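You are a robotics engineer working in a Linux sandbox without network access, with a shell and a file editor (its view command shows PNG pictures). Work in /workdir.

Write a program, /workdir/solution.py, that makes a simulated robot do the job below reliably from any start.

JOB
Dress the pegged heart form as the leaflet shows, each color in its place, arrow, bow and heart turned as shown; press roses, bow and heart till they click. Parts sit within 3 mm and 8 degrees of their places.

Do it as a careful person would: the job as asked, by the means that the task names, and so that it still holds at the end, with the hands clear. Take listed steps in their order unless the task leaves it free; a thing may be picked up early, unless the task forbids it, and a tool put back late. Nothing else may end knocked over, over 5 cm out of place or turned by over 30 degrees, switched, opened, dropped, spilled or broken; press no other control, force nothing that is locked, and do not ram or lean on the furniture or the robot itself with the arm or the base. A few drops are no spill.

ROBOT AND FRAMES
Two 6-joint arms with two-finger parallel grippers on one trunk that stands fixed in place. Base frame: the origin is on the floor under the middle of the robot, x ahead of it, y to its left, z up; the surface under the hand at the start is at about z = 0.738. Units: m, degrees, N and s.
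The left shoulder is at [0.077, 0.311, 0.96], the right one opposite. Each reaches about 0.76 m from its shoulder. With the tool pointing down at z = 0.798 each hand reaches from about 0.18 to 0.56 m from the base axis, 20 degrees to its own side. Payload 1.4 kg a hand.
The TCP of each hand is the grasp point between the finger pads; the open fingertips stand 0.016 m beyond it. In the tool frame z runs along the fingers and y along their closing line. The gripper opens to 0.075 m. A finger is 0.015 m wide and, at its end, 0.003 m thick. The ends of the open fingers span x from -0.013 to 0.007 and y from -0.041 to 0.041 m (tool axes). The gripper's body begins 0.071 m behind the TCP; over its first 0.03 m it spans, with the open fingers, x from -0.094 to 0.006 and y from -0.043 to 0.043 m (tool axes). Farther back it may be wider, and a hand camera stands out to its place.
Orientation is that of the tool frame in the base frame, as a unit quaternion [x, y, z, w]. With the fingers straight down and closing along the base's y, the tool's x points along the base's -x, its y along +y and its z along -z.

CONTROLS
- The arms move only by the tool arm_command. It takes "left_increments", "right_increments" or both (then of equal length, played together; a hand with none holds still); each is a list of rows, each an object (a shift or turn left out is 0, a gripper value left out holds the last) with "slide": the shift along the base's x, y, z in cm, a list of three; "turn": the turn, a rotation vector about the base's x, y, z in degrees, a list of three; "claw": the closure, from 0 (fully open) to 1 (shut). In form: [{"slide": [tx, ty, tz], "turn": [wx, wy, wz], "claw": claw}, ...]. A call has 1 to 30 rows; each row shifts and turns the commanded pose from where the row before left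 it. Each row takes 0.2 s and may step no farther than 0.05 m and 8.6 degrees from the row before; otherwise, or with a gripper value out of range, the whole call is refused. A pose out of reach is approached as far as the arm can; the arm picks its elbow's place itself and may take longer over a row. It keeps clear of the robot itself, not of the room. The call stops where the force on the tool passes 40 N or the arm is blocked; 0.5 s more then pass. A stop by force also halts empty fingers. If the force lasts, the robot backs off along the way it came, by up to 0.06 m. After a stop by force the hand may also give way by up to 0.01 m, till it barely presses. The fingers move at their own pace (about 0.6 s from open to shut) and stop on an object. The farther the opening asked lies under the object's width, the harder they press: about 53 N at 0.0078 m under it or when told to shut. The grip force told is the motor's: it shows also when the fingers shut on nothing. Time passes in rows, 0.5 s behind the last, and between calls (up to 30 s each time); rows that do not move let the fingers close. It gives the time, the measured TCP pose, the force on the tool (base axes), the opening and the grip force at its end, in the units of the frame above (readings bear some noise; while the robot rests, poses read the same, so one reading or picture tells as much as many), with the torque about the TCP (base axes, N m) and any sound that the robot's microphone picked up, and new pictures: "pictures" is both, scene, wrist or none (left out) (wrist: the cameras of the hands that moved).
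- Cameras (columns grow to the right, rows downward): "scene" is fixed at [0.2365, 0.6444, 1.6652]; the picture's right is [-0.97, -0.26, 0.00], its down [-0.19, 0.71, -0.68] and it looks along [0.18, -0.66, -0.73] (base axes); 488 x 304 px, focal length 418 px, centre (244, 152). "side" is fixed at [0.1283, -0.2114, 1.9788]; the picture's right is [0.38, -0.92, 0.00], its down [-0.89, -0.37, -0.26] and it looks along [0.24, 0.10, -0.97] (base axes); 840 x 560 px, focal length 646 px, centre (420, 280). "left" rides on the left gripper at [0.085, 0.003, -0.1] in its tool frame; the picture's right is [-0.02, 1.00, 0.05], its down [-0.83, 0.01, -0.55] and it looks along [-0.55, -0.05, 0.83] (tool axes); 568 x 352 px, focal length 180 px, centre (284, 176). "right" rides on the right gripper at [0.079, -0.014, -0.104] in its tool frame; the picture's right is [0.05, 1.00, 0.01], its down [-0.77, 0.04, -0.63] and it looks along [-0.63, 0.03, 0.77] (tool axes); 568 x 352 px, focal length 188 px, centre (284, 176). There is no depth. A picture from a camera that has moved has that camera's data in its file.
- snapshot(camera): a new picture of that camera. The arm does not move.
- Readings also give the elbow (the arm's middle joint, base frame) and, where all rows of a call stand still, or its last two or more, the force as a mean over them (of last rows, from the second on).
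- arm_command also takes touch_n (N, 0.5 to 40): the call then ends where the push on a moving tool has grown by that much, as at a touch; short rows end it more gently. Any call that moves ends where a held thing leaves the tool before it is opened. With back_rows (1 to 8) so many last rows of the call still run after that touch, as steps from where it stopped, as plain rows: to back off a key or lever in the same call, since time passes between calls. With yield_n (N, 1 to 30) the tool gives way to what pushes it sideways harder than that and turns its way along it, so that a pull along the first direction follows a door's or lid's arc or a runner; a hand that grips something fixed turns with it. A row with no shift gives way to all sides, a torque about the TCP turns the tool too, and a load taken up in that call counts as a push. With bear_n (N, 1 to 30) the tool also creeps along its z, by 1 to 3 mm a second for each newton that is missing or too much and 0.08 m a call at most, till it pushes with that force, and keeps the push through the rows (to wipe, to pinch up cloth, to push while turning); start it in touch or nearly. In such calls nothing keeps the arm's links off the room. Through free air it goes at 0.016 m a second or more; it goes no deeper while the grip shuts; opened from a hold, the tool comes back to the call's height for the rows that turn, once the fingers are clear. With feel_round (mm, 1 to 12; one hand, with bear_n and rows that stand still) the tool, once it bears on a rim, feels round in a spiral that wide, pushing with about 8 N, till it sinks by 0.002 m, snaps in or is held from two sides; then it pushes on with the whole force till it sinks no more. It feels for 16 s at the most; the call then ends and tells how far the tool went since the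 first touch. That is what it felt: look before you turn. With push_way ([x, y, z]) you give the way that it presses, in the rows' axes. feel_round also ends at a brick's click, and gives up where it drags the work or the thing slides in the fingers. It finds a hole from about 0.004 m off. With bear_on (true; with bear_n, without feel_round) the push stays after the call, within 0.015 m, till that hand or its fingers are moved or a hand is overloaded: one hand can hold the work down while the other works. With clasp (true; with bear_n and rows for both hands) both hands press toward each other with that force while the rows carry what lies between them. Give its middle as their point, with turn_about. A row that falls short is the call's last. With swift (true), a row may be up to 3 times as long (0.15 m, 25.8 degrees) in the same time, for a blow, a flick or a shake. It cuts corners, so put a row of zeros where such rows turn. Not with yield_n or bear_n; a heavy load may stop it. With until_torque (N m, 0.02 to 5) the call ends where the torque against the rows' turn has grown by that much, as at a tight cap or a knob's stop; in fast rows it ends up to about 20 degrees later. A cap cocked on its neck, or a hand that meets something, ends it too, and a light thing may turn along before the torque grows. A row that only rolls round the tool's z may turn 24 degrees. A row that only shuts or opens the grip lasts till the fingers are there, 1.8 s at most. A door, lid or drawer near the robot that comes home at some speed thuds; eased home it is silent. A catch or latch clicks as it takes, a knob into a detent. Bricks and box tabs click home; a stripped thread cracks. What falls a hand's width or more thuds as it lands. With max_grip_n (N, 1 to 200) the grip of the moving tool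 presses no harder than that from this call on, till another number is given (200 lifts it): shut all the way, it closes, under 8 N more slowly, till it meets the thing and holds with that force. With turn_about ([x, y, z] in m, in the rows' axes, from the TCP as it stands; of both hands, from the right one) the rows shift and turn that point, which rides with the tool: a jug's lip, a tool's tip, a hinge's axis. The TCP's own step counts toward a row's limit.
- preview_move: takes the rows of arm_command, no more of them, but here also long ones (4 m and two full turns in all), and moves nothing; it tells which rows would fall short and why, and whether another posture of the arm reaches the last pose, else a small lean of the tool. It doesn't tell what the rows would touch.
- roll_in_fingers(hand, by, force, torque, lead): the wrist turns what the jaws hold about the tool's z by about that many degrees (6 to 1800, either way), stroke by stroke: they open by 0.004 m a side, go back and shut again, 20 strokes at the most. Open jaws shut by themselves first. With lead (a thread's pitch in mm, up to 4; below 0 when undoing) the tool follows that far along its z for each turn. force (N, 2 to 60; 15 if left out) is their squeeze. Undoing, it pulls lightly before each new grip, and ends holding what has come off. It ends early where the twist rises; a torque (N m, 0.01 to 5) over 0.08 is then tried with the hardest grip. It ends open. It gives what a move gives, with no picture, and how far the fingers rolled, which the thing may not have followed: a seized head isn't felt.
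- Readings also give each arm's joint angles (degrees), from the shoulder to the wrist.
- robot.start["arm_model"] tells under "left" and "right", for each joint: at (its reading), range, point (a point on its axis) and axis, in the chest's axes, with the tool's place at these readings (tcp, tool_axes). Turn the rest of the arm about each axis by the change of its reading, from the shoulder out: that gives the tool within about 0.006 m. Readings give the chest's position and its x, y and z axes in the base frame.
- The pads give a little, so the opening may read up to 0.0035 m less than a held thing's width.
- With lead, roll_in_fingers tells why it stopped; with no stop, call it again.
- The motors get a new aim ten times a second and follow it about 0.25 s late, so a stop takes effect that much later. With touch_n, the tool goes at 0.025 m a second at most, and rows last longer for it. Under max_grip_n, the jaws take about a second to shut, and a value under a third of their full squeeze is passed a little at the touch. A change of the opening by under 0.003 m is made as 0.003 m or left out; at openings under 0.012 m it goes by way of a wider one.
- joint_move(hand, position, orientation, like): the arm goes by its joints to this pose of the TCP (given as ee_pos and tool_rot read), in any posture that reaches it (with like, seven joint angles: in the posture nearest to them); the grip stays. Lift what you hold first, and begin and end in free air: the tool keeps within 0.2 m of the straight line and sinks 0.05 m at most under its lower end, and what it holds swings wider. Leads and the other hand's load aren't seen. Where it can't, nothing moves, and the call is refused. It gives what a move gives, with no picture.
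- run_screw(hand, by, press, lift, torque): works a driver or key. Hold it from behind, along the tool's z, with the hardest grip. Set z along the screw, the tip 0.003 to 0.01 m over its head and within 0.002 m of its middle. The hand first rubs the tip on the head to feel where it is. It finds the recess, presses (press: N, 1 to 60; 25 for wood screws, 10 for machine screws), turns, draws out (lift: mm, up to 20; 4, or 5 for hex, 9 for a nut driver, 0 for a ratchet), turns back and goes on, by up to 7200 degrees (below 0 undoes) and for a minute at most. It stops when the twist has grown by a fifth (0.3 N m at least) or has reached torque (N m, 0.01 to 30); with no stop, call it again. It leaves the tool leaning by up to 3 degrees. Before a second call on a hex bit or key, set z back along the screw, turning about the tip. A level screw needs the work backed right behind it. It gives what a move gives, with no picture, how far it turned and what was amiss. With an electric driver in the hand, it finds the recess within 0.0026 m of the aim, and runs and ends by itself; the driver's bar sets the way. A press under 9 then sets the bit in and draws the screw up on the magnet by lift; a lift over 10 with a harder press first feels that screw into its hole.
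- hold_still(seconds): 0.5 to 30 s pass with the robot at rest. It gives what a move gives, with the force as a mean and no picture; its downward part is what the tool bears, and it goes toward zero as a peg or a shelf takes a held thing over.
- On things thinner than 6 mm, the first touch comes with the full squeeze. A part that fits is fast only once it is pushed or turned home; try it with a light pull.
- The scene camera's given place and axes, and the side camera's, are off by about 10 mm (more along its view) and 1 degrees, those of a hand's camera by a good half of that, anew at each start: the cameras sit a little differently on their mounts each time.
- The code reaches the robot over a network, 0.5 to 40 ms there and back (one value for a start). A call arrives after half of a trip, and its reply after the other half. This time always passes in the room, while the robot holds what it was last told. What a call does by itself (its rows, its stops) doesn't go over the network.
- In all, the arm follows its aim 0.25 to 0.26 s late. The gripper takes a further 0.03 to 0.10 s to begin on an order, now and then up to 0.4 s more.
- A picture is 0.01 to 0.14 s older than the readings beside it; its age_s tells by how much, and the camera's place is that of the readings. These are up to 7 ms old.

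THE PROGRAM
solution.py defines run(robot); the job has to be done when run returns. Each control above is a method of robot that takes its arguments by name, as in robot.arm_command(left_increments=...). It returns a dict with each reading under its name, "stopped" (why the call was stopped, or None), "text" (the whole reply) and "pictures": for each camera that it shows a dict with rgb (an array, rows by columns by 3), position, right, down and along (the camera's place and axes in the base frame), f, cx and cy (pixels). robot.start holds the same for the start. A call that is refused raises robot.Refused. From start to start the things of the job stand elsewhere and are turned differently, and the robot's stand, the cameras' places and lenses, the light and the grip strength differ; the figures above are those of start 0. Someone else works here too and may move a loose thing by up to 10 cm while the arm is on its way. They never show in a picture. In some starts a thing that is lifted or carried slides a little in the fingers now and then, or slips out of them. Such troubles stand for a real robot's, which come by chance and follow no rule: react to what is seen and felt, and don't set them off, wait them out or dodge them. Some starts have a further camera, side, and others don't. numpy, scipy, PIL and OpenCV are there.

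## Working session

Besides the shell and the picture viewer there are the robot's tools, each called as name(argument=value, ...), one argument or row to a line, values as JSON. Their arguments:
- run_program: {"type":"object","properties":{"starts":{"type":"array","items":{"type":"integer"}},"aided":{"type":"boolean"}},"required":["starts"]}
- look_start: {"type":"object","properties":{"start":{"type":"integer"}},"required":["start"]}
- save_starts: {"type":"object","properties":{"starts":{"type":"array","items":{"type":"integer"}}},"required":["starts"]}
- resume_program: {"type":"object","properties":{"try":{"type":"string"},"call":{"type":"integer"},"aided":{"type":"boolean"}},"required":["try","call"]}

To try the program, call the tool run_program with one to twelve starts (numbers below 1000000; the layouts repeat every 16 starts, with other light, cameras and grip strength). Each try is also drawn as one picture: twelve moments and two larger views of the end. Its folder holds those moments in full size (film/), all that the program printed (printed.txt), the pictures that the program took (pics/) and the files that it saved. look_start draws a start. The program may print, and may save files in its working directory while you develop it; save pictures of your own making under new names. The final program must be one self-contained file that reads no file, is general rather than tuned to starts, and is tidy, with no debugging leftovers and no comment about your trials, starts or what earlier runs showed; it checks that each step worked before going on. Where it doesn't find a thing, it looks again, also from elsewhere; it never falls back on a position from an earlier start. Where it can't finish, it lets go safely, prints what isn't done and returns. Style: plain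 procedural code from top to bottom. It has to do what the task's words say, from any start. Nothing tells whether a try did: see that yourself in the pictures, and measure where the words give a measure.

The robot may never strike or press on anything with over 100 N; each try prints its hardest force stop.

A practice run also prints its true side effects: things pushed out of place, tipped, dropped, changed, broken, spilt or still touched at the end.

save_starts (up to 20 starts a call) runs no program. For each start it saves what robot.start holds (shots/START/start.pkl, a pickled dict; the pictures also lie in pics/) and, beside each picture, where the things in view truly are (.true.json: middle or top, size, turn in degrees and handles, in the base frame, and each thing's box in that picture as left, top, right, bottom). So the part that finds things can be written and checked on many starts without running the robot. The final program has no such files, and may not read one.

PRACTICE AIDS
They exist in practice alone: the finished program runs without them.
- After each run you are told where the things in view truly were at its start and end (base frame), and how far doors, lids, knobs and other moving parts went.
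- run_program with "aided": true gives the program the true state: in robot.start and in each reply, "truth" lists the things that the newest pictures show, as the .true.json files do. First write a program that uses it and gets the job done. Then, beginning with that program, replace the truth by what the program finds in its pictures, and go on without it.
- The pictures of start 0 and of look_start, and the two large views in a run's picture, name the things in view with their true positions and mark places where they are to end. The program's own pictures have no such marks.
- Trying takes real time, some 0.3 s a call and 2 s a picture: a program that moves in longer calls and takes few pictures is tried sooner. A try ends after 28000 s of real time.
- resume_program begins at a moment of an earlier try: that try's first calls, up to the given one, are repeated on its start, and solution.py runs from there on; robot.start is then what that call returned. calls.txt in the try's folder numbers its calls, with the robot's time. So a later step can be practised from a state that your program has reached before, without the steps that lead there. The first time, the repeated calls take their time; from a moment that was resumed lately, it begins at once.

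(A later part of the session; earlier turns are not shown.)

run_program(
  starts=[1610,3002,3018,3000,3024,3026,3028,3029,3031,3033,3037,3027],
  aided=false,
)

```text
start 1610: the program ran to its end; ended at 1292 s after 583 calls; force stops 0; side effects: none; picture: runs/035_start1610/film.png
truly, at the start (base frame, m): pegged heart form middle [0.374, -0.182, 0.758], turned -67.0 degrees; cupid arrow middle [0.349, -0.509, 0.754], turned -173.0 degrees; pop-on rose middle [0.537, 0.092, 0.753], turned 59.0 degrees; pop-on rose middle [0.52, 0.262, 0.753], turned -67.0 degrees; pop-on rose middle [0.342, 0.014, 0.762], turned 65.0 degrees; pop-on rose middle [0.456, 0.166, 0.762], turned -179.0 degrees; pop-on rose middle [0.425, 0.257, 0.753], turned 62.0 degrees; pop-on rose middle [0.301, 0.099, 0.762], turned -49.0 degrees; pop-on rose middle [0.387, 0.1, 0.762], turned -29.0 degrees; pop-on rose middle [0.182, -0.031, 0.762], turned -85.0 degrees; pop-on rose middle [0.231, 0.081, 0.762], turned -81.0 degrees; pop-on rose middle [0.285, 0.177, 0.762], turned -100.0 degrees; pop-on rose middle [0.269, 0.002, 0.762], turned 72.0 degrees; ribbon bow middle [0.441, -0.411, 0.752], turned -105.0 degrees; pop-on heart middle [0.326, -0.404, 0.751], turned -98.0 degrees; wreath project board middle [0.355, -0.192, 0.739], turned -85.0 degrees
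truly, at the end (base frame, m): pegged heart form middle [0.384, -0.209, 0.758], turned -65.0 degrees; cupid arrow middle [0.4, -0.228, 0.773], turned -41.0 degrees; pop-on rose middle [0.279, -0.257, 0.781], turned 0.0 degrees; pop-on rose middle [0.337, -0.105, 0.781], turned -154.0 degrees; pop-on rose middle [0.432, -0.312, 0.781], turned 20.0 degrees; pop-on rose middle [0.432, -0.078, 0.781], turned 151.0 degrees; pop-on rose middle [0.298, -0.206, 0.781], turned -15.0 degrees; pop-on rose middle [0.33, -0.276, 0.781], turned -122.0 degrees; pop-on rose middle [0.515, -0.257, 0.781], turned -45.0 degrees; pop-on rose middle [0.381, -0.295, 0.781], turned -135.0 degrees; pop-on rose middle [0.379, -0.073, 0.781], turned 110.0 degrees; pop-on rose middle [0.468, -0.116, 0.781], turned 141.0 degrees; pop-on rose middle [0.509, -0.204, 0.781], turned 86.0 degrees; ribbon bow middle [0.457, -0.172, 0.771], turned -65.0 degrees; pop-on heart middle [0.404, -0.23, 0.782], turned -42.0 degrees; wreath project board middle [0.355, -0.192, 0.739], turned -85.0 degrees
The form is dressed.

start 3002: the program ran to its end; ended at 1033 s after 489 calls; force stops 0; side effects: none; picture: runs/035_start3002/film.png
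truly, at the start (base frame, m): pegged heart form middle [0.374, -0.182, 0.758], turned -67.0 degrees; cupid arrow middle [0.349, -0.509, 0.754], turned -173.0 degrees; pop-on rose middle [0.537, 0.092, 0.753], turned 59.0 degrees; pop-on rose middle [0.521, 0.262, 0.753], turned -67.0 degrees; pop-on rose middle [0.342, 0.013, 0.762], turned 65.0 degrees; pop-on rose middle [0.456, 0.166, 0.762], turned -179.0 degrees; pop-on rose middle [0.426, 0.257, 0.753], turned 62.0 degrees; pop-on rose middle [0.301, 0.099, 0.762], turned -49.0 degrees; pop-on rose middle [0.387, 0.1, 0.762], turned -29.0 degrees; pop-on rose middle [0.182, -0.031, 0.762], turned -85.0 degrees; pop-on rose middle [0.231, 0.081, 0.762], turned -81.0 degrees; pop-on rose middle [0.285, 0.177, 0.762], turned -100.0 degrees; pop-on rose middle [0.269, 0.002, 0.762], turned 72.0 degrees; ribbon bow middle [0.441, -0.411, 0.752], turned -105.0 degrees; pop-on heart middle [0.326, -0.404, 0.751], turned -98.0 degrees; wreath project board middle [0.355, -0.192, 0.739], turned -85.0 degrees
truly, at the end (base frame, m): pegged heart form middle [0.384, -0.207, 0.758], turned -66.0 degrees; cupid arrow middle [0.4, -0.226, 0.773], turned -41.0 degrees; pop-on rose middle [0.279, -0.255, 0.781], turned -4.0 degrees; pop-on rose middle [0.338, -0.103, 0.781], turned -159.0 degrees; pop-on rose middle [0.432, -0.311, 0.781], turned 17.0 degrees; pop-on rose middle [0.433, -0.076, 0.781], turned 150.0 degrees; pop-on rose middle [0.298, -0.204, 0.781], turned -13.0 degrees; pop-on rose middle [0.33, -0.274, 0.781], turned -123.0 degrees; pop-on rose middle [0.515, -0.257, 0.781], turned -45.0 degrees; pop-on rose middle [0.38, -0.071, 0.781], turned -82.0 degrees; pop-on rose middle [0.38, -0.293, 0.781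], turned -176.0 degrees; pop-on rose middle [0.469, -0.116, 0.781], turned 145.0 degrees; pop-on rose middle [0.509, -0.204, 0.781], turned 87.0 degrees; ribbon bow middle [0.457, -0.171, 0.771], turned -67.0 degrees; pop-on heart middle [0.404, -0.227, 0.782], turned -42.0 degrees; wreath project board middle [0.355, -0.192, 0.739], turned -85.0 degrees
The form is dressed.

start 3018: the program ran to its end; ended at 1027 s after 482 calls; force stops 0; side effects: none; picture: runs/035_start3018/film.png
truly, at the start (base frame, m): pegged heart form middle [0.374, -0.182, 0.758], turned -67.0 degrees; cupid arrow middle [0.349, -0.509, 0.754], turned -173.0 degrees; pop-on rose middle [0.537, 0.092, 0.753], turned 59.0 degrees; pop-on rose middle [0.52, 0.262, 0.753], turned -67.0 degrees; pop-on rose middle [0.342, 0.014, 0.762], turned 65.0 degrees; pop-on rose middle [0.456, 0.166, 0.762], turned -179.0 degrees; pop-on rose middle [0.425, 0.257, 0.753], turned 62.0 degrees; pop-on rose middle [0.301, 0.099, 0.762], turned -49.0 degrees; pop-on rose middle [0.387, 0.1, 0.762], turned -29.0 degrees; pop-on rose middle [0.182, -0.031, 0.762], turned -85.0 degrees; pop-on rose middle [0.231, 0.081, 0.762], turned -81.0 degrees; pop-on rose middle [0.285, 0.177, 0.762], turned -100.0 degrees; pop-on rose middle [0.269, 0.002, 0.762], turned 72.0 degrees; ribbon bow middle [0.441, -0.411, 0.752], turned -105.0 degrees; pop-on heart middle [0.326, -0.404, 0.751], turned -98.0 degrees; wreath project board middle [0.355, -0.192, 0.739], turned -85.0 degrees
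truly, at the end (base frame, m): pegged heart form middle [0.384, -0.208, 0.758], turned -65.0 degrees; cupid arrow middle [0.4, -0.228, 0.773], turned -41.0 degrees; pop-on rose middle [0.28, -0.257, 0.781], turned -3.0 degrees; pop-on rose middle [0.337, -0.105, 0.781], turned -160.0 degrees; pop-on rose middle [0.433, -0.312, 0.781], turned 17.0 degrees; pop-on rose middle [0.433, -0.077, 0.781], turned 150.0 degrees; pop-on rose middle [0.298, -0.206, 0.781], turned -16.0 degrees; pop-on rose middle [0.331, -0.276, 0.781], turned -124.0 degrees; pop-on rose middle [0.516, -0.257, 0.781], turned -45.0 degrees; pop-on rose middle [0.38, -0.073, 0.781], turned -85.0 degrees; pop-on rose middle [0.382, -0.294, 0.781], turned -175.0 degrees; pop-on rose middle [0.469, -0.116, 0.781], turned 157.0 degrees; pop-on rose middle [0.509, -0.204, 0.781], turned 86.0 degrees; ribbon bow middle [0.457, -0.172, 0.771], turned -65.0 degrees; pop-on heart middle [0.405, -0.229, 0.782], turned -42.0 degrees; wreath project board middle [0.355, -0.192, 0.739], turned -85.0 degrees
The form is dressed.

start 3000: the program ran to its end; ended at 1096 s after 522 calls; force stops 1, the hardest at 40 N; side effects: none; picture: runs/035_start3000/film.png
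truly, at the start (base frame, m): pegged heart form middle [0.491, 0.018, 0.767], turned -46.0 degrees; cupid arrow middle [0.651, -0.314, 0.763], turned 42.0 degrees; pop-on rose middle [0.325, 0.244, 0.771], turned 23.0 degrees; pop-on rose middle [0.586, 0.499, 0.762], turned 129.0 degrees; pop-on rose middle [0.191, 0.282, 0.771], turned -170.0 degrees; pop-on rose middle [0.24, 0.217, 0.771], turned -21.0 degrees; pop-on rose middle [0.308, 0.17, 0.771], turned -161.0 degrees; pop-on rose middle [0.267, 0.12, 0.771], turned -36.0 degrees; pop-on rose middle [0.437, 0.274, 0.771], turned 74.0 degrees; pop-on rose middle [0.332, 0.32, 0.771], turned -150.0 degrees; pop-on rose middle [0.322, 0.432, 0.762], turned -146.0 degrees; pop-on rose middle [0.496, 0.413, 0.762], turned -56.0 degrees; pop-on rose middle [0.255, 0.331, 0.771], turned -20.0 degrees; ribbon bow middle [0.661, -0.145, 0.761], turned -80.0 degrees; pop-on heart middle [0.473, -0.213, 0.76], turned -28.0 degrees; wreath project board middle [0.483, 0.021, 0.748], turned -60.0 degrees
truly, at the end (base frame, m): pegged heart form middle [0.49, 0.018, 0.767], turned -46.0 degrees; cupid arrow middle [0.512, 0.005, 0.783], turned -22.0 degrees; pop-on rose middle [0.574, -0.068, 0.792], turned -22.0 degrees; pop-on rose middle [0.407, 0.106, 0.792], turned 55.0 degrees; pop-on rose middle [0.402, -0.066, 0.792], turned -179.0 degrees; pop-on rose middle [0.403, -0.009, 0.792], turned -20.0 degrees; pop-on rose middle [0.638, 0.015, 0.792], turned 139.0 degrees; pop-on rose middle [0.459, -0.068, 0.792], turned -111.0 degrees; pop-on rose middle [0.493, 0.167, 0.792], turned 77.0 degrees; pop-on rose middle [0.543, 0.14, 0.792], turned -160.0 degrees; pop-on rose middle [0.517, -0.069, 0.792],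 turned -128.0 degrees; pop-on rose middle [0.614, 0.066, 0.792], turned -120.0 degrees; pop-on rose middle [0.439, 0.153, 0.792], turned 82.0 degrees; ribbon bow middle [0.552, 0.079, 0.781], turned -46.0 degrees; pop-on heart middle [0.517, 0.005, 0.792], turned -22.0 degrees
Trying again: stopped in row 8 (right hand): the force on the tool passed its limit at 40 N (the readings are from after the stop); the commanded pose is now the measured one
The form is dressed.

start 3024: the program ran to its end; ended at 970 s after 481 calls; force stops 1, the hardest at 40 N; side effects: none; picture: runs/035_start3024/film.png
truly, at the start (base frame, m): pegged heart form middle [0.439, -0.225, 0.761], turned -104.0 degrees; cupid arrow middle [0.414, -0.603, 0.757], turned -45.0 degrees; pop-on rose middle [0.673, 0.02, 0.757], turned -16.0 degrees; pop-on rose middle [0.517, 0.12, 0.765], turned 49.0 degrees; pop-on rose middle [0.466, 0.075, 0.765], turned -39.0 degrees; pop-on rose middle [0.307, -0.019, 0.765], turned 101.0 degrees; pop-on rose middle [0.58, 0.139, 0.765], turned 92.0 degrees; pop-on rose middle [0.509, 0.004, 0.765], turned 112.0 degrees; pop-on rose middle [0.447, 0.154, 0.765], turned -172.0 degrees; pop-on rose middle [0.367, 0.056, 0.765], turned -142.0 degrees; pop-on rose middle [0.469, 0.23, 0.757], turned -117.0 degrees; pop-on rose middle [0.568, -0.017, 0.765], turned -125.0 degrees; pop-on rose middle [0.376, 0.142, 0.765], turned -144.0 degrees; ribbon bow middle [0.468, -0.448, 0.755], turned -119.0 degrees; pop-on heart middle [0.368, -0.436, 0.754], turned 29.0 degrees; wreath project board middle [0.436, -0.215, 0.743], turned -99.0 degrees
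truly, at the end (base frame, m): pegged heart form middle [0.438, -0.225, 0.761], turned -105.0 degrees; cupid arrow middle [0.438, -0.25, 0.776], turned -80.0 degrees; pop-on rose middle [0.326, -0.196, 0.784], turned -60.0 degrees; pop-on rose middle [0.468, -0.114, 0.784], turned 34.0 degrees; pop-on rose middle [0.41, -0.336, 0.784], turned -118.0 degrees; pop-on rose middle [0.509, -0.346, 0.784], turned 68.0 degrees; pop-on rose middle [0.353, -0.243, 0.784], turned 45.0 degrees; pop-on rose middle [0.559, -0.154, 0.784], turned 109.0 degrees; pop-on rose middle [0.373, -0.168, 0.784], turned 171.0 degrees; pop-on rose middle [0.538, -0.301, 0.784], turned -140.0 degrees; pop-on rose middle [0.521, -0.116, 0.784], turned -160.0 degrees; pop-on rose middle [0.381, -0.29, 0.784], turned 158.0 degrees; pop-on rose middle [0.562, -0.207, 0.784], turned -116.0 degrees; ribbon bow middle [0.516, -0.246, 0.774], turned -105.0 degrees; pop-on heart middle [0.441, -0.253, 0.784], turned -80.0 degrees; wreath project board middle [0.436, -0.215, 0.743], turned -99.0 degrees
The form is dressed.

start 3026: the program ran to its end; ended at 855 s after 420 calls; force stops 0; side effects: none; picture: runs/035_start3026/film.png
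truly, at the start (base frame, m): pegged heart form middle [0.451, -0.314, 0.763], turned -99.0 degrees; cupid arrow middle [0.409, -0.663, 0.758], turned -176.0 degrees; pop-on rose middle [0.422, -0.034, 0.767], turned -70.0 degrees; pop-on rose middle [0.553, 0.107, 0.758], turned 170.0 degrees; pop-on rose middle [0.377, 0.088, 0.767], turned -112.0 degrees; pop-on rose middle [0.374, 0.012, 0.767], turned -35.0 degrees; pop-on rose middle [0.637, 0.082, 0.758], turned -11.0 degrees; pop-on rose middle [0.644, 0.034, 0.767], turned -63.0 degrees; pop-on rose middle [0.502, 0.036, 0.767], turned -155.0 degrees; pop-on rose middle [0.34, -0.094, 0.767], turned 65.0 degrees; pop-on rose middle [0.568, -0.038, 0.767], turned 137.0 degrees; pop-on rose middle [0.433, 0.038, 0.767], turned 146.0 degrees; pop-on rose middle [0.506, -0.083, 0.767], turned 133.0 degrees; ribbon bow middle [0.484, -0.543, 0.756], turned -117.0 degrees; pop-on heart middle [0.36, -0.495, 0.755], turned -82.0 degrees; wreath project board middle [0.445, -0.308, 0.743], turned -97.0 degrees
truly, at the end (base frame, m): pegged heart form middle [0.449, -0.315, 0.763], turned -98.0 degrees; cupid arrow middle [0.452, -0.341, 0.778], turned -74.0 degrees; pop-on rose middle [0.466, -0.198, 0.787], turned -97.0 degrees; pop-on rose middle [0.33, -0.299, 0.787], turned 140.0 degrees; pop-on rose middle [0.433, -0.433, 0.787], turned 178.0 degrees; pop-on rose middle [0.537, -0.432, 0.787], turned -62.0 degrees; pop-on rose middle [0.364, -0.344, 0.787], turned -103.0 degrees; pop-on rose middle [0.375, -0.264, 0.787], turned -76.0 degrees; pop-on rose middle [0.565, -0.227, 0.787], turned 161.0 degrees; pop-on rose middle [0.398, -0.389, 0.787], turned -24.0 degrees; pop-on rose middle [0.521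, -0.193, 0.787], turned 96.0 degrees; pop-on rose middle [0.575, -0.282, 0.787], turned 45.0 degrees; pop-on rose middle [0.561, -0.382, 0.787], turned 151.0 degrees; ribbon bow middle [0.532, -0.328, 0.776], turned -99.0 degrees; pop-on heart middle [0.455, -0.344, 0.787], turned -75.0 degrees; wreath project board middle [0.445, -0.308, 0.743], turned -97.0 degrees
The form is dressed.

start 3028: the program ran to its end; ended at 916 s after 449 calls; force stops 0; side effects: none; picture: runs/035_start3028/film.png
truly, at the start (base frame, m): pegged heart form middle [0.383, -0.168, 0.759], turned -99.0 degrees; cupid arrow middle [0.306, -0.48, 0.754], turned 177.0 degrees; pop-on rose middle [0.298, 0.181, 0.763], turned -164.0 degrees; pop-on rose middle [0.311, 0.098, 0.763], turned -157.0 degrees; pop-on rose middle [0.606, 0.081, 0.754], turned 179.0 degrees; pop-on rose middle [0.295, 0.032, 0.763], turned -16.0 degrees; pop-on rose middle [0.536, 0.125, 0.763], turned -146.0 degrees; pop-on rose middle [0.358, 0.008, 0.763], turned -175.0 degrees; pop-on rose middle [0.384, 0.089, 0.763], turned -85.0 degrees; pop-on rose middle [0.516, 0.058, 0.763], turned 162.0 degrees; pop-on rose middle [0.476, 0.11, 0.763], turned 87.0 degrees; pop-on rose middle [0.583, 0.195, 0.754], turned -26.0 degrees; pop-on rose middle [0.431, 0.026, 0.763], turned 90.0 degrees; ribbon bow middle [0.478, -0.625, 0.744], turned -32.0 degrees; pop-on heart middle [0.257, -0.421, 0.752], turned -30.0 degrees; wreath project board middle [0.365, -0.172, 0.74], turned -100.0 degrees
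truly, at the end (base frame, m): pegged heart form middle [0.383, -0.168, 0.759], turned -99.0 degrees; cupid arrow middle [0.386, -0.192, 0.773], turned -74.0 degrees; pop-on rose middle [0.401, -0.058, 0.781], turned 165.0 degrees; pop-on rose middle [0.367, -0.279, 0.781], turned 111.0 degrees; pop-on rose middle [0.271, -0.151, 0.781], turned 135.0 degrees; pop-on rose middle [0.493, -0.087, 0.781], turned -105.0 degrees; pop-on rose middle [0.314, -0.12, 0.781], turned 91.0 degrees; pop-on rose middle [0.303, -0.194, 0.781], turned 164.0 degrees; pop-on rose middle [0.464, -0.278, 0.781], turned -115.0 degrees; pop-on rose middle [0.502, -0.138, 0.781], turned -153.0 degrees; pop-on rose middle [0.335, -0.237, 0.781], turned 59.0 degrees; pop-on rose middle [0.452, -0.054, 0.781], turned -41.0 degrees; pop-on rose middle [0.488, -0.232, 0.781], turned 106.0 degrees; ribbon bow middle [0.461, -0.181, 0.771], turned -100.0 degrees; pop-on heart middle [0.389, -0.196, 0.782], turned -75.0 degrees; wreath project board middle [0.365, -0.172, 0.74], turned -100.0 degrees
The form is dressed.

start 3029: the program ran to its end; ended at 843 s after 427 calls; force stops 0; side effects: none; picture: runs/035_start3029/film.png
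truly, at the start (base frame, m): pegged heart form middle [0.467, -0.124, 0.762], turned -91.0 degrees; cupid arrow middle [0.568, -0.507, 0.758], turned -151.0 degrees; pop-on rose middle [0.373, 0.176, 0.766], turned -155.0 degrees; pop-on rose middle [0.626, 0.074, 0.766], turned 64.0 degrees; pop-on rose middle [0.581, 0.243, 0.766], turned -132.0 degrees; pop-on rose middle [0.437, 0.073, 0.766], turned 70.0 degrees; pop-on rose middle [0.611, 0.195, 0.766], turned 30.0 degrees; pop-on rose middle [0.503, 0.146, 0.766], turned -11.0 degrees; pop-on rose middle [0.387, 0.288, 0.757], turned -132.0 degrees; pop-on rose middle [0.361, 0.092, 0.766], turned -58.0 degrees; pop-on rose middle [0.656, 0.289, 0.757], turned 81.0 degrees; pop-on rose middle [0.462, 0.205, 0.766], turned 44.0 degrees; pop-on rose middle [0.326, 0.208, 0.766], turned 156.0 degrees; ribbon bow middle [0.568, -0.347, 0.756], turned -107.0 degrees; pop-on heart middle [0.472, -0.325, 0.755], turned 176.0 degrees; wreath project board middle [0.488, -0.122, 0.743], turned -87.0 degrees
truly, at the end (base frame, m): pegged heart form middle [0.467, -0.124, 0.762], turned -91.0 degrees; cupid arrow middle [0.473, -0.15, 0.777], turned -67.0 degrees; pop-on rose middle [0.465, -0.24, 0.786], turned 145.0 degrees; pop-on rose middle [0.349, -0.122, 0.786], turned 15.0 degrees; pop-on rose middle [0.471, -0.009, 0.786], turned -101.0 degrees; pop-on rose middle [0.565, -0.228, 0.786], turned 74.0 degrees; pop-on rose middle [0.388, -0.162, 0.786], turned -1.0 degrees; pop-on rose middle [0.57, -0.026, 0.786], turned -13.0 degrees; pop-on rose middle [0.389, -0.084, 0.786], turned -114.0 degrees; pop-on rose middle [0.583, -0.177, 0.786], turned -59.0 degrees; pop-on rose middle [0.523, 0.002,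 0.786], turned 64.0 degrees; pop-on rose middle [0.426, -0.202, 0.786], turned 10.0 degrees; pop-on rose middle [0.585, -0.078, 0.786], turned 172.0 degrees; ribbon bow middle [0.548, -0.128, 0.775], turned -91.0 degrees; pop-on heart middle [0.476, -0.153, 0.786], turned -67.0 degrees
The form is dressed.

start 3031: the program ran to its end; ended at 1023 s after 505 calls; force stops 0; side effects: none; picture: runs/035_start3031/film.png
truly, at the start (base frame, m): pegged heart form middle [0.48, -0.227, 0.761], turned -83.0 degrees; cupid arrow middle [0.471, -0.582, 0.757], turned -5.0 degrees; pop-on rose middle [0.343, 0.171, 0.765], turned -114.0 degrees; pop-on rose middle [0.654, 0.119, 0.757], turned -166.0 degrees; pop-on rose middle [0.426, 0.192, 0.757], turned -21.0 degrees; pop-on rose middle [0.502, 0.07, 0.765], turned 113.0 degrees; pop-on rose middle [0.316, 0.077, 0.765], turned 44.0 degrees; pop-on rose middle [0.594, 0.045, 0.765], turned 114.0 degrees; pop-on rose middle [0.445, 0.055, 0.765], turned 51.0 degrees; pop-on rose middle [0.567, 0.154, 0.765], turned 91.0 degrees; pop-on rose middle [0.519, 0.208, 0.757], turned -87.0 degrees; pop-on rose middle [0.482, 0.125, 0.765], turned 77.0 degrees; pop-on rose middle [0.505, 0.005, 0.765], turned -48.0 degrees; ribbon bow middle [0.541, -0.439, 0.757], turned -110.0 degrees; pop-on heart middle [0.363, -0.632, 0.745], turned 13.0 degrees; wreath project board middle [0.473, -0.216, 0.742], turned -90.0 degrees
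truly, at the end (base frame, m): pegged heart form middle [0.478, -0.226, 0.761], turned -83.0 degrees; cupid arrow middle [0.488, -0.25, 0.777], turned -59.0 degrees; pop-on rose middle [0.494, -0.346, 0.786], turned 173.0 degrees; pop-on rose middle [0.357, -0.24, 0.786], turned 150.0 degrees; pop-on rose middle [0.465, -0.105, 0.786], turned -36.0 degrees; pop-on rose middle [0.402, -0.276, 0.786], turned 10.0 degrees; pop-on rose middle [0.596, -0.317, 0.786], turned 1.0 degrees; pop-on rose middle [0.392, -0.195, 0.786], turned 39.0 degrees; pop-on rose middle [0.57, -0.108, 0.786], turned 21.0 degrees; pop-on rose middle [0.448, -0.312, 0.786], turned -8.0 degrees; pop-on rose middle [0.518, -0.086, 0.786], turned -88.0 degrees; pop-on rose middle [0.594, -0.159, 0.786], turned -12.0 degrees; pop-on rose middle [0.606, -0.262, 0.786], turned -29.0 degrees; ribbon bow middle [0.562, -0.214, 0.777], turned -83.0 degrees; pop-on heart middle [0.492, -0.253, 0.786], turned -60.0 degrees; wreath project board middle [0.473, -0.216, 0.742], turned -90.0 degrees
The form is dressed.

start 3033: the program ran to its end; ended at 1310 s after 649 calls; force stops 1, the hardest at 40 N; side effects: none; picture: runs/035_start3033/film.png
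truly, at the start (base frame, m): pegged heart form middle [0.347, -0.33, 0.754], turned -99.0 degrees; cupid arrow middle [0.304, -0.731, 0.746], turned -29.0 degrees; pop-on rose middle [0.431, -0.038, 0.758], turned -77.0 degrees; pop-on rose middle [0.237, -0.109, 0.758], turned -124.0 degrees; pop-on rose middle [0.345, -0.123, 0.758], turned 39.0 degrees; pop-on rose middle [0.528, -0.129, 0.758], turned -122.0 degrees; pop-on rose middle [0.358, 0.118, 0.75], turned -83.0 degrees; pop-on rose middle [0.427, 0.05, 0.758], turned -6.0 degrees; pop-on rose middle [0.251, 0.032, 0.758], turned -141.0 degrees; pop-on rose middle [0.438, -0.155, 0.758], turned -157.0 degrees; pop-on rose middle [0.317, -0.046, 0.758], turned 70.0 degrees; pop-on rose middle [0.535, 0.01, 0.758], turned 45.0 degrees; pop-on rose middle [0.331, 0.051, 0.758], turned 96.0 degrees; ribbon bow middle [0.388, -0.537, 0.748], turned -118.0 degrees; pop-on heart middle [0.306, -0.573, 0.747], turned -85.0 degrees; wreath project board middle [0.348, -0.312, 0.735], turned -98.0 degrees
truly, at the end (base frame, m): pegged heart form middle [0.37, -0.329, 0.754], turned -101.0 degrees; cupid arrow middle [0.371, -0.354, 0.769], turned -77.0 degrees; pop-on rose middle [0.348, -0.444, 0.778], turned -135.0 degrees; pop-on rose middle [0.253, -0.306, 0.778], turned -121.0 degrees; pop-on rose middle [0.393, -0.214, 0.778], turned 24.0 degrees; pop-on rose middle [0.45, -0.448, 0.778], turned -138.0 degrees; pop-on rose middle [0.299, -0.275, 0.778], turned -97.0 degrees; pop-on rose middle [0.489, -0.248, 0.778], turned -80.0 degrees; pop-on rose middle [0.284, -0.352, 0.778], turned 87.0 degrees; pop-on rose middle [0.315, -0.399, 0.778], turned 96.0 degrees; pop-on rose middle [0.496, -0.302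, 0.778], turned -51.0 degrees; pop-on rose middle [0.448, -0.212, 0.778], turned 3.0 degrees; pop-on rose middle [0.476, -0.401, 0.778], turned -33.0 degrees; ribbon bow middle [0.45, -0.346, 0.767], turned -102.0 degrees; pop-on heart middle [0.374, -0.358, 0.778], turned -78.0 degrees; wreath project board middle [0.348, -0.312, 0.735], turned -98.0 degrees
Trying again: stopped in row 7 (right hand): the held thing left the tool; the commanded pose is now the measured one
Trying again: stopped in row 5 (right hand): the held thing left the tool; the commanded pose is now the measured one
The form is dressed.

start 3037: the program ran to its end; ended at 1604 s after 770 calls; force stops 0; side effects: none; picture: runs/035_start3037/film.png
truly, at the start (base frame, m): pegged heart form middle [0.301, -0.311, 0.759], turned -119.0 degrees; cupid arrow middle [0.231, -0.739, 0.746], turned -11.0 degrees; pop-on rose middle [0.402, 0.019, 0.763], turned -25.0 degrees; pop-on rose middle [0.455, -0.153, 0.763], turned -161.0 degrees; pop-on rose middle [0.359, 0.121, 0.755], turned 106.0 degrees; pop-on rose middle [0.279, 0.038, 0.763], turned 102.0 degrees; pop-on rose middle [0.523, 0.091, 0.755], turned -87.0 degrees; pop-on rose middle [0.354, -0.13, 0.763], turned 33.0 degrees; pop-on rose middle [0.381, -0.075, 0.763], turned -85.0 degrees; pop-on rose middle [0.289, -0.095, 0.763], turned -118.0 degrees; pop-on rose middle [0.463, -0.07, 0.763], turned 53.0 degrees; pop-on rose middle [0.296, -0.025, 0.763], turned 3.0 degrees; pop-on rose middle [0.229, -0.045, 0.763], turned 2.0 degrees; ribbon bow middle [0.327, -0.554, 0.753], turned -121.0 degrees; pop-on heart middle [0.139, -0.563, 0.752], turned 116.0 degrees; wreath project board middle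 [0.303, -0.326, 0.74], turned -101.0 degrees
truly, at the end (base frame, m): pegged heart form middle [0.322, -0.325, 0.759], turned -122.0 degrees; cupid arrow middle [0.315, -0.349, 0.774], turned -98.0 degrees; pop-on rose middle [0.262, -0.422, 0.782], turned -143.0 degrees; pop-on rose middle [0.385, -0.23, 0.782], turned -175.0 degrees; pop-on rose middle [0.225, -0.263, 0.782], turned 142.0 degrees; pop-on rose middle [0.459, -0.295, 0.782], turned -33.0 degrees; pop-on rose middle [0.278, -0.251, 0.782], turned 38.0 degrees; pop-on rose middle [0.237, -0.316, 0.782], turned -74.0 degrees; pop-on rose middle [0.353, -0.462, 0.782], turned -129.0 degrees; pop-on rose middle [0.248, -0.37, 0.782], turned 121.0 degrees; pop-on rose middle [0.394, -0.429, 0.782], turned 55.0 degrees; pop-on rose middle [0.446, -0.346, 0.782], turned 17.0 degrees; pop-on rose middle [0.435, -0.248, 0.782], turned -50.0 degrees; ribbon bow middle [0.389, -0.374, 0.772], turned -123.0 degrees; pop-on heart middle [0.316, -0.354, 0.782], turned -101.0 degrees; wreath project board middle [0.303, -0.326, 0.74], turned -101.0 degrees
Held up: the form is not in sight
Held up: the form is not in sight
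The form is dressed.

start 3027: the program ran to its end; ended at 1131 s after 528 calls; force stops 0; side effects: none; picture: runs/035_start3027/film.png
truly, at the start (base frame, m): pegged heart form middle [0.357, -0.09, 0.764], turned -89.0 degrees; cupid arrow middle [0.283, -0.518, 0.758], turned -34.0 degrees; pop-on rose middle [0.542, 0.274, 0.759], turned -34.0 degrees; pop-on rose middle [0.296, 0.098, 0.768], turned -109.0 degrees; pop-on rose middle [0.296, 0.262, 0.768], turned 160.0 degrees; pop-on rose middle [0.447, 0.167, 0.768], turned -53.0 degrees; pop-on rose middle [0.591, 0.116, 0.759], turned 25.0 degrees; pop-on rose middle [0.465, 0.242, 0.768], turned -117.0 degrees; pop-on rose middle [0.252, 0.171, 0.768], turned -140.0 degrees; pop-on rose middle [0.529, 0.168, 0.768], turned -141.0 degrees; pop-on rose middle [0.387, 0.153, 0.768], turned -63.0 degrees; pop-on rose middle [0.403, 0.36, 0.759], turned 5.0 degrees; pop-on rose middle [0.36, 0.102, 0.768], turned -15.0 degrees; ribbon bow middle [0.365, -0.347, 0.757], turned -123.0 degrees; pop-on heart middle [0.217, -0.338, 0.757], turned 79.0 degrees; wreath project board middle [0.35, -0.109, 0.745], turned -103.0 degrees
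truly, at the end (base frame, m): pegged heart form middle [0.357, -0.09, 0.764], turned -89.0 degrees; cupid arrow middle [0.364, -0.115, 0.78], turned -64.0 degrees; pop-on rose middle [0.355, 0.03, 0.788], turned -35.0 degrees; pop-on rose middle [0.36, -0.21, 0.788], turned 163.0 degrees; pop-on rose middle [0.235, -0.093, 0.788], turned -80.0 degrees; pop-on rose middle [0.276, -0.133, 0.788], turned -98.0 degrees; pop-on rose middle [0.274, -0.052, 0.788], turned -80.0 degrees; pop-on rose middle [0.458, 0.017, 0.788], turned -146.0 degrees; pop-on rose middle [0.463, -0.192, 0.788], turned 159.0 degrees; pop-on rose middle [0.477, -0.036, 0.788], turned 173.0 degrees; pop-on rose middle [0.318, -0.172, 0.788], turned -90.0 degrees; pop-on rose middle [0.409, 0.043, 0.788], turned 31.0 degrees; pop-on rose middle [0.479, -0.139, 0.788], turned -46.0 degrees; ribbon bow middle [0.443, -0.087, 0.778], turned -89.0 degrees; pop-on heart middle [0.367, -0.118, 0.789], turned -65.0 degrees
The form is dressed.
```

```bash
cd /workdir && rm -rf src_v9 && cp -r src src_v9 && python3 sm.py 035_start3000 035_start3024 035_start3033 035_start3037 035_start1610| cut -c1-1100; head -30 runs/035_start3037/log.txt | cut -c1-220; cat src/40_calib.py src/45_survey.py
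```

```text
035_start3000  |90 rR=1.3 .x6p19! |122 rL=1.5 .p19! |143 relay rL=4.9 [40.   37.96] 0.0  |157 rL=0.8 .p19! |176 cR=3.9 S <stopped in row 8 (right hand): the force on> |255 cR=5.2 ... |272 cL=0.6 .p12! |291 cR=0.6 ..p19! |312 cL=2.8 .x16p12! |347 pL=3.0 .p19! |368 pL=1.2 ..p12! |391 pL=3.2 ....p12! |412 pL=2.8 .p12! |428 aR=1.9 Fm1.62 |450 bR=35.9  |450 relay bR=19.5 [32.74 13.54] 0.0  |463 bL=3.8 .p12! |483 hR=1.3 .p12!
035_start3024  |90 rR=1.2 .p19! |116 rL=1.7 .p19! |136 rL=6.6  |136 relay rL=3.9 [ 32.52 -10.59] 0.0  |152 rL=1.4 .p12! |169 cR=0.9 . |190 cR=1.7 .p19! |211 cL=2.1 ..p12! |233 cR=2.1 GONE |254 cR=2.0 ..p12! |272 pR=1.2 ..p12! |290 pR=2.1 .p12! |314 pR=2.3 ....SF.x20p19! |369 pL=3.5 .x6p19! |400 aR=0.7 Fm1.92 |428 bR=3.8 .p12! |448 hR=1.0 ..p19!
035_start3033  |90 slide f  |109 rR=0.7 ..p19! |131 rR=0.8 ...p19! |153 rR=4.1 .x7p19! |178 cR=0.9 GONE |195 cR=0.9 .p12! |216 cR=1.0 .p19! |237 cR=1.8 .x10p19! |264 cR=1.9 .p19! |288 pR=1.1  <stopped in row 7 (right hand): the held thi> |354 pR=1.6 .x7p12! |380 pR=1.3 ....p19! |408 pR=1.3 .p12! |429 pR=1.6 SF! |451 aR=1.0  <stopped in row 5 (right hand): the held thi> |518 aR=2.7 Fm1.35 |539 bR=3.7 GONE |552 bR=3.7 GONE |565 bR=3.7 GONE |578 bR=3.7 GONE |591 bR=3.7 D.p19! |613 hR=0.6 .x8p12!
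035_start3037  |266 slide f  |285 rR=1.8 ...p26! |305 rR=0.8 ...p19! |346 relay rL=7.4 [34.03 14.1 ] 96.0  |375 relay rL=6.4 [44.87 12.91] 0.0  |407 rL=3.9 ..p12! |429 cR=1.1 .p19! |449 cR=1.3 .p19! |467 cR=4.3 ..p26! |509 relay cL=6.2 [35.13 16.29] 96.0  |537 relay cR=4.2 [44.39 -0.11] 0.0  |564 cR=2.7 .p19! |583 pR=1.2 ..p12! |603 pR=1.4 ...p19! |623 pR=3.0 .p26! |641 pR=8.7  |641 relay pR=1.9 [29.88 -2.11] 0.0  |653 pR=1.4 .p12! |668 aR=2.7 GONE |679 aR=2.6 Fm2.95 |699 bR=3.8 .x8p12! |724 hR=1.7 .x12p19!
035_start1610  |90 slide f  |109 rR=0.7 .p12! |126 rL=1.4 .p19! |147 rL=2.2 .p12! |169 cR=1.1 .p12! |195 cL=0.9 .x16F! |232 cR=1.3 .p19! |251 cL=1.9 .x7p12! |279 pR=1.4 .....p12! |303 pR=1.6 .x7p19! |333 pR=7.7  |333 relay pL=1.4 [26.25  3.15] 0.0  |347 pR=0.9 GONE |385 relay pL=4.3 [37.69 14.63] 0.0 D |401 pR=1.2 ....p26! |423 relay pL=3.0 [27.55 -4.39] 0.0  |455 pR=1.5 .p12! |476 aR=14.3  |476 relay aR=3.6 [25.57 -3.45] 0.0  |492 aL=2.0 FFm0.88 |522 bR=3.7 .p19! |544 hR=0.8 .x7p12!
[266 441] found arrow [ 22.67 -75.79  73.13] -11 0 0.5081
[266 441] found bow [ 33.77 -56.35  74.  ] -121 0 0.7367
[266 441] found heart [ 13.95 -57.5   74.  ] 93 0 0.5759
[266 441] rose [(0, np.float64(1.19)), (30, np.float64(0.77)), (62, np.float64(0.71)), (98, np.float64(0.41)), (148, np.float64(0.38)), (180, np.float64(0.3)), (0, np.float64(1.15))]
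[266 441] found red rose [ 45.54 -15.64  74.  ] 0 0 1.0207
[266 441] rose [(0, np.float64(1.04)), (30, np.float64(0.71)), (62, np.float64(0.79)), (98, np.float64(0.5)), (148, np.float64(0.49)), (180, np.float64(0.51)), (0, np.float64(1.02))]
[266 441] found red rose [40.55  1.8  74.  ] 0 0 0.8234
[266 441] rose [(0, np.float64(-0.04)), (30, np.float64(-0.27)), (62, np.float64(-0.09)), (98, np.float64(0.24)), (148, np.float64(0.92)), (180, np.float64(1.05)), (148, np.float64(0.89)), (180, np.float64(1.08))]
[266 441] found red rose [36.34 11.93 76.78] 180 180 0.9647
[266 441] rose [(0, np.float64(1.23)), (30, np.float64(1.02)), (62, np.float64(0.86)), (98, np.float64(0.52)), (148, np.float64(0.61)), (180, np.float64(0.61)), (0, np.float64(1.24))]
[266 441] found cream rose [29.27 -9.72 74.  ] 0 0 0.963
[266 441] pinkness 0.9974
[266 441] rose [(0, np.float64(1.13)), (30, np.float64(0.85)), (62, np.float64(0.84)), (98, np.float64(0.51)), (148, np.float64(0.48)), (180, np.float64(0.44)), (0, np.float64(1.14))]
[266 441] found cream rose [ 35.52 -13.33  74.  ] 0 0 0.9757
[266 441] pinkness 0.0024
[266 441] rose [(0, np.float64(1.26)), (30, np.float64(1.0)), (62, np.float64(0.87)), (98, np.float64(0.52)), (148, np.float64(0.62)), (180, np.float64(0.62)), (0, np.float64(1.26))]
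[266 441] found cream rose [30.01 -2.6  74.  ] 0 0 0.9808
[266 441] pinkness 0.998
[266 441] rose [(0, np.float64(1.24)), (30, np.float64(0.8)), (62, np.float64(0.75)), (98, np.float64(0.51)), (148, np.float64(0.47)), (180, np.float64(0.5)), (0, np.float64(1.22))]
[266 441] found cream rose [38.29 -7.73 74.  ] 0 0 1.0566
[266 441] pinkness 0.0021
[266 441] rose [(0, np.float64(1.22)), (30, np.float64(0.92)), (62, np.float64(0.83)), (98, np.float64(0.5)), (148, np.float64(0.56)), (180, np.float64(0.6)), (0, np.float64(1.23))]
[266 441] found cream rose [28.25  3.56 74.  ] 0 0 0.9667
[266 441] pinkness 0.0
[266 441] rose [(0, np.float64(1.28)), (30, np.float64(0.96)), (62, np.float64(0.8)), (98, np.float64(0.49)), (148, np.float64(0.61)), (180, np.float64(0.62)), (0, np.float64(1.27))]
[266 441] found cream rose [23.35 -4.57 74.  ] 0 0 0.9853
[266 441] pinkness 1.0277
[266 441] rose [(0, np.float64(1.19)), (30, np.float64(0.93)), (62, np.float64(0.87)), (98, np.float64(0.61)), (148, np.float64(0.51)), (180, np.float64(0.47)), (0, np.float64(1.21))]
[266 441] found cream rose [46.75 -7.3  74.  ] 0 0 1.0098
[266 441] pinkness 0.9696

# ---------------------------------------------------------------- measuring the robot against the form

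# Outline of the right hand's shut fingers, and of the slide that rides with the first, in the tool frame.
FINGER_LINES = [
    (-1, [[6.3, -23.2, -70.8], [7.1, -22.6, -55.1], [8.7, -20.5, -50.9], [8.4, -6.0, -16.0], [8.1, -4.4, -6.0],
          [8.2, -1.3, 10.8], [6.2, 0.5, 13.0]], 0),
    (1, [[6.1, 0.4, 13.3], [7.9, 1.9, 10.9], [7.8, 4.9, -6.0], [7.9, 6.6, -15.6], [8.1, 21.4, -51.4],
         [7.9, 23.6, -56.5], [7.7, 23.8, -63.2]], 0),
    (-1, [[6.2, 0.5, 13.0], [-7.8, 0.2, 13.1], [-37.8, -0.1, -34.9]], 60),
    (1, [[-45.1, 2.1, -30.7], [-6.1, 0.5, 13.8], [6.1, 0.4, 13.3]], 60),
    (-1, [[6.8, 4.4, -65.4], [6.7, 34.4, -65.7]], 60)]


def finger_edges(arm, width):
    """Points on the fingers' outline at this opening, and the outline's direction there."""
    points, tangents = [], []
    for side, corners, seen_from in FINGER_LINES:
        corners = np.array(corners) + [0, side * width / MM / 2, 0]
        for a, b in zip(corners, corners[1:]) if width >= (seen_from - 5) * MM else ():
            count = int(np.clip(norm(b - a) / 3, 2, 8))
            points += [a + (b - a) * (i + 0.5) / count for i in range(count)]
            tangents += [b - a] * count
    mirror = np.array([1, -arm["side"], 1]) * MM
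    return points * mirror, tangents * mirror * arm["side"]


def measure_mount(arm, views):
    """Finds how the camera sits on the hand from the fingers' outline, open and shut."""
    blends = []
    for group in ([v for v in views if v["width"] > 0.07], [v for v in views if v["width"] < 0.003]):
        if group:
            blends.append(dict(group[0], rgb=np.mean([v["rgb"] for v in group], 0, np.float32), maps={},
                               width=np.mean([v["width"] for v in group])))
    change, spread = np.zeros(6), np.array([4 * MM, 4 * MM, 10 * MM, 0.7 * DEG, 0.7 * DEG, 0.7 * DEG])
    for reach in (30, 20, 12, 12, 6, 3, 2, 2):
        matches = []
        for view in blends:
            view["camera"] = arm["mount"] @ twist(change)
            points, tangents = finger_edges(arm, view["width"])
            pixels, normals = picture_normals(view, points, tangents)
            found, fall = find_edges(view, "dark", pixels, normals, reach)
            matches.append((view, points, found, normals * (fall > 0.12)[:, None]))

        def misses(x):
            return np.concatenate([((project(view, points, arm["mount"] @ twist(x)) - found) * normals).sum(1)
                                   for view, points, found, normals in matches])
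        change = robust_step(misses, change, spread, max(0.3, reach / 6))[0]
    arm["mount"] = arm["mount"] @ twist(change)


def spot_form(view, height):
    """Searches a picture for the ring of leaves. Gives the pose of a form of nominal size, or None."""
    green = tint(view, "green")
    blobs = (green - cv2.blur(green, (25, 25)) > 0.07) & (view["free"] > 0) & (green > 0.12)
    _, _, stats, centres = cv2.connectedComponentsWithStats(blobs.astype(np.uint8), connectivity=4)
    ways = on_level(view, centres, height) - view["camera"][:3, 3]
    areas = stats[:, 4] * (ways @ view["camera"][:3, 2]) ** 3 / view["f"] ** 2 / np.abs(ways[:, 2]) / MM ** 2
    likely = (areas > 110) & (areas < 650) & (stats[:, 4] > 6) & (norm(ways, axis=1) < 0.65)
    centres, spots = centres[likely], (ways[likely] + view["camera"][:3, 3])[:, :2] @ [1, 1j]
    leaves = layers(LEAVES[:, :2], 0) * MM
    ring, guesses = leaves[:, :2] @ [1, 1j], []
    for (a, b), skip in itertools.product(itertools.permutations(spots, 2), (1, 2)):
        if 0.04 * skip < abs(b - a) < 0.08 * skip:
            turn = (b - a) / (np.roll(ring, -skip) - ring)
            gaps = np.abs((a + turn[:, None] * (ring - ring[:, None]))[..., None] - spots)
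            scores = np.exp(-(gaps.min(2) / 0.014) ** 2).sum(1) * (np.abs(np.log(np.abs(turn))) < 0.3)
            guesses += [(scores[i], gaps[i]) for i in np.argsort(-scores)[:2]]
    best, best_score = None, 6.0
    for _, gaps in sorted(guesses, key=lambda guess: -guess[0])[:12]:
        paired, partner = gaps.min(1) < 0.015, gaps.argmin(1)
        if paired.sum() < 4:
            continue
        turn, middle = np.linalg.lstsq(np.c_[ring, np.ones(14)][paired], spots[partner[paired]], rcond=None)[0]
        pose, change = frame([middle.real, middle.imag, height], spin(2, np.angle(turn))), np.zeros(6)
        for _ in range(4):
            def misses(x):
                return (project(view, carry(nudged(pose, x), leaves)) - centres[partner])[paired].ravel()
            change = robust_step(misses, change, np.repeat([0.04, 0.1], 3), 1.5)[0]
            gaps = norm(project(view, carry(nudged(pose, change), leaves))[:, None] - centres, axis=2)
            paired, partner = gaps.min(1) < 5, gaps.argmin(1)
        score = np.exp(-(gaps.min(1) / 2.5) ** 2).sum()
        if score > best_score and lean(nudged(pose, change)) < 15 * DEG:
            best, best_score = nudged(pose, change), score
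    return best


def form_outline(view, pose, scale=1.0):
    """The leaves' edges and the band's: at its top where its side faces away, at its foot where that side shows."""
    local, outlines = dict(view, camera=inv(pose) @ view["camera"]), []
    for name, points, outward in FORM_EDGES:
        points = points * scale * MM
        shows = (name == "warm") & (((local["camera"][:3, 3] - points) * outward).sum(1, keepdims=True) > 0)
        points = points - shows * UP * (FORM_HEIGHT - 0.7) * scale * MM
        outlines.append((name, points, picture_normals(local, points, np.cross(UP, outward))[1] * (1 - 0.6 * shows)))
    return outlines


def sight_form(view, world):
    """Notes in a view where its picture shows the form, taking the form to be of nominal size."""
    loose = np.repeat([0.03, 0.1], 3)
    guess = spot_form(view, world["form"][2, 3])
    if guess is not None:
        pose, information, fitting, tried = fit_edges([view], form_outline, guess, view["camera"], loose, (4, 2, 1.5))
        if fitting >= max(60, 0.6 * tried):
            doubt = 2 * inv(information + np.diag(loose ** -2)) + np.diag(np.repeat([0.5 * MM, 0.06 * DEG], 3) ** 2)
            view["sighting"] = (inv(pose) @ view["camera"], np.linalg.cholesky(inv(doubt)).T)
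    return "sighting" in view


def calibrate(world, views):
    """Finds the form's pose and size and both arms' errors from all pictures that show the form."""
    arms, seen = world["arms"], [view for view in views if "sighting" in view]
    spread = np.r_[np.array([1, 1, 1.5, 3, 2, 4]) * DEG, [8 * MM] * 3, np.array([0.03, 0.12, 0.18, 0.1]) * DEG]
    guess = seen[-1]["camera"] @ inv(seen[-1]["sighting"][0])

    def unpack(x):
        form = frame(guess[:3, 3] + 0.1 * x[:3], spin(2, heading(guess) + x[3]))
        return form, 1 + 0.06 * x[4], {"left": x[5:18] * spread, "right": x[18:] * spread}

    def misses(x):
        form, scale, errors = unpack(x)
        rows = [x]
        for view in seen:
            arm, (camera, weights) = arms[view["hand"]], view["sighting"]
            by_joints = true_pose(arm, view["joints"], view["slack"], errors[arm["name"]]) @ arm["mount"]
            off = inv(form @ frame(camera[:3, 3] * scale, camera[:3, :3])) @ by_joints
            miss = weights @ np.r_[off[:3, 3], off[2, 1], off[0, 2], off[1, 0]]
            rows.append(miss / (1 + miss @ miss / 50) ** 0.25)
        return np.concatenate(rows)
    result = least_squares(misses, np.zeros(31), method="lm", ftol=1e-4)
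    world["form"], world["scale"], errors = unpack(result.x)
    world["board"] = world["form"][2, 3] - FORM_HEIGHT * MM * world["scale"]
    for name, arm in arms.items():
        arm["errors"] = errors[name]
        arm["pose"] = true_pose(arm, arm["joints"], arm["slack"])
    for view in views:
        place_view(view, arms[view["hand"]])


def viewpoint(arm, target, distance, rotation, ahead=22 * DEG):
    """The tool pose at which the camera sees a point, that far ahead of the tool's own direction."""
    way = np.array([-np.sin(ahead), 0, np.cos(ahead)])
    return frame(target - rotation @ (arm["mount"][:3, 3] + distance * way), rotation)


def usable(world, arm, blocks, pose, margin):
    joints = readings_for(arm, pose)
    return joint_room(joints) > 3 * DEG and clearance(world, arm, blocks, joints, OPENING) > margin


def look_round(world, arm, aside=0):
    """Pictures of the table from high up, two of them with the fingers shut."""
    park(world, other_arm(world, arm))
    near = [(0.27, swing, 5) for swing in (50, 20, -10, -35, -60)]
    far = [(0.37, swing, 12) for swing in (-50, -30, -10, 10, 35)]
    views = []
    for index, (reach, swing, tilt) in enumerate(near + far):
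        swing = (swing + aside) * DEG * arm["side"]
        pose = frame(arm["base"] + [reach * np.cos(swing), reach * np.sin(swing), 0.04], tool_turn(swing, tilt * DEG))
        travel(world, arm, pose, 0 if index in (1, 3) else OPENING, rest=3, picture=True)
        views.append(look(arm))
    return views


def take_pictures(world, arm, poses):
    views = []
    while poses:
        park(world, other_arm(world, arm))
        nearest = np.argmin([np.abs(readings_for(arm, pose) - arm["joints"]).max() for pose in poses])
        travel(world, arm, poses.pop(nearest), OPENING, rest=3, picture=True)
        views.append(look(arm))
    return views


def nearest_arm(world, point):
    """The arm that can best look at a point."""
    return min(world["arms"].values(), key=lambda arm: abs(norm((point - arm["base"])[:2]) - 0.35))


def study(world, arm, point, scatter, count):
    """Pictures of a spot from several sides."""
    chance, blocks, poses = world["chance"], obstacles(world, arm, [other_arm(world, arm)]), []
    for _ in range(3000):
        target = point + np.r_[chance.uniform(-scatter, scatter, 2), 0]
        turn = tool_turn(*(chance.uniform([-70, -20, -22], [70, 35, 22]) * DEG + [bearing(arm, target), 0, 0]))
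        pose = viewpoint(arm, target, chance.uniform(0.22, 0.45), turn)
        unknown = "leaflet" not in world and carry(inv(world["form"]), pose[:3, 3])[1] > 0.06
        sight = np.linspace(np.r_[point, 0], np.r_[(pose @ arm["mount"])[:3, 3], 0.04], 8)[1:]
        if (pose[2, 3] > world["form"][2, 3] + 0.09 and not unknown and gaps_to(blocks, sight)[PLATE_BLOCK] > 0
                and usable(world, arm, blocks, pose, 0.03)):
            poses.append(pose)
        if len(poses) == 2 * count:
            break
    return take_pictures(world, arm, sorted(poses, key=lambda pose: norm(pose[:3, 3] - point))[:count])


def survey(world):
    """Pictures of the board and its surroundings, each time from somewhere else."""
    views = []
    for arm in world["arms"].values():
        blocks, poses = obstacles(world, arm, [other_arm(world, arm)]), []
        for reach, tilt, shown in ((0.2, -6, 0.22), (0.29, 3, 0.35), (0.39, 12, 0.5)):
            for swing in (np.arange(-80, 60, 26) + world["chance"].uniform(0, 26)) * DEG:
                ahead = spin(2, swing)[:, 0]
                pose = frame(arm["base"] + reach * ahead, tool_turn(swing, tilt * DEG))
                near = depth_in(world["board outline"], arm["base"] + shown * ahead) > -0.13
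                if near and usable(world, arm, blocks, pose, 0.03):
                    poses.append(pose)
        views += take_pictures(world, arm, poses)
    return views


def balance_colours(world, arm, views):
    """Sets a camera's colour balance by the board inside the form."""
    views = [view for view in views if view["hand"] == arm["name"]]
    spots = carry(world["form"], layers(circle(15, (0, 10)), -FORM_HEIGHT) * MM)[:, None]
    colours = np.vstack([sample(view["rgb"], project(view, spots))[sample(view["free"], project(view, spots)) > 0.9]
                         for view in views])
    arm["balance"] = BOARD_COLOUR / np.float32(np.percentile(colours, range(25, 76), 0).mean(0))
    for view in views:
        view.update(balance=arm["balance"], maps={})


def get_bearings(world):
    """Finds the form and measures both arms and their cameras against it. Gives all the pictures."""
    arms, views = list(world["arms"].values()), []
    for arm in arms:
        seen = look_round(world, arm)
        measure_mount(arm, seen)
        for view in seen:
            place_view(view, arm)
        views += seen
    if not sum(sight_form(view, world) for view in views):
        views += [view for arm in arms for view in look_round(world, arm, 12)]
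        if not sum(sight_form(view, world) for view in views):
            raise RuntimeError("the form is not in sight")
    for arm in reversed(arms):
        calibrate(world, views)
        seen = study(world, arm, world["form"][:3, 3], 0.06, 11)
        for view in seen:
            sight_form(view, world)
        views += seen
    calibrate(world, views)
    world["table"] = world["board"] - BOARD_THICKNESS
    for arm in arms:
        balance_colours(world, arm, views)
    return views
```

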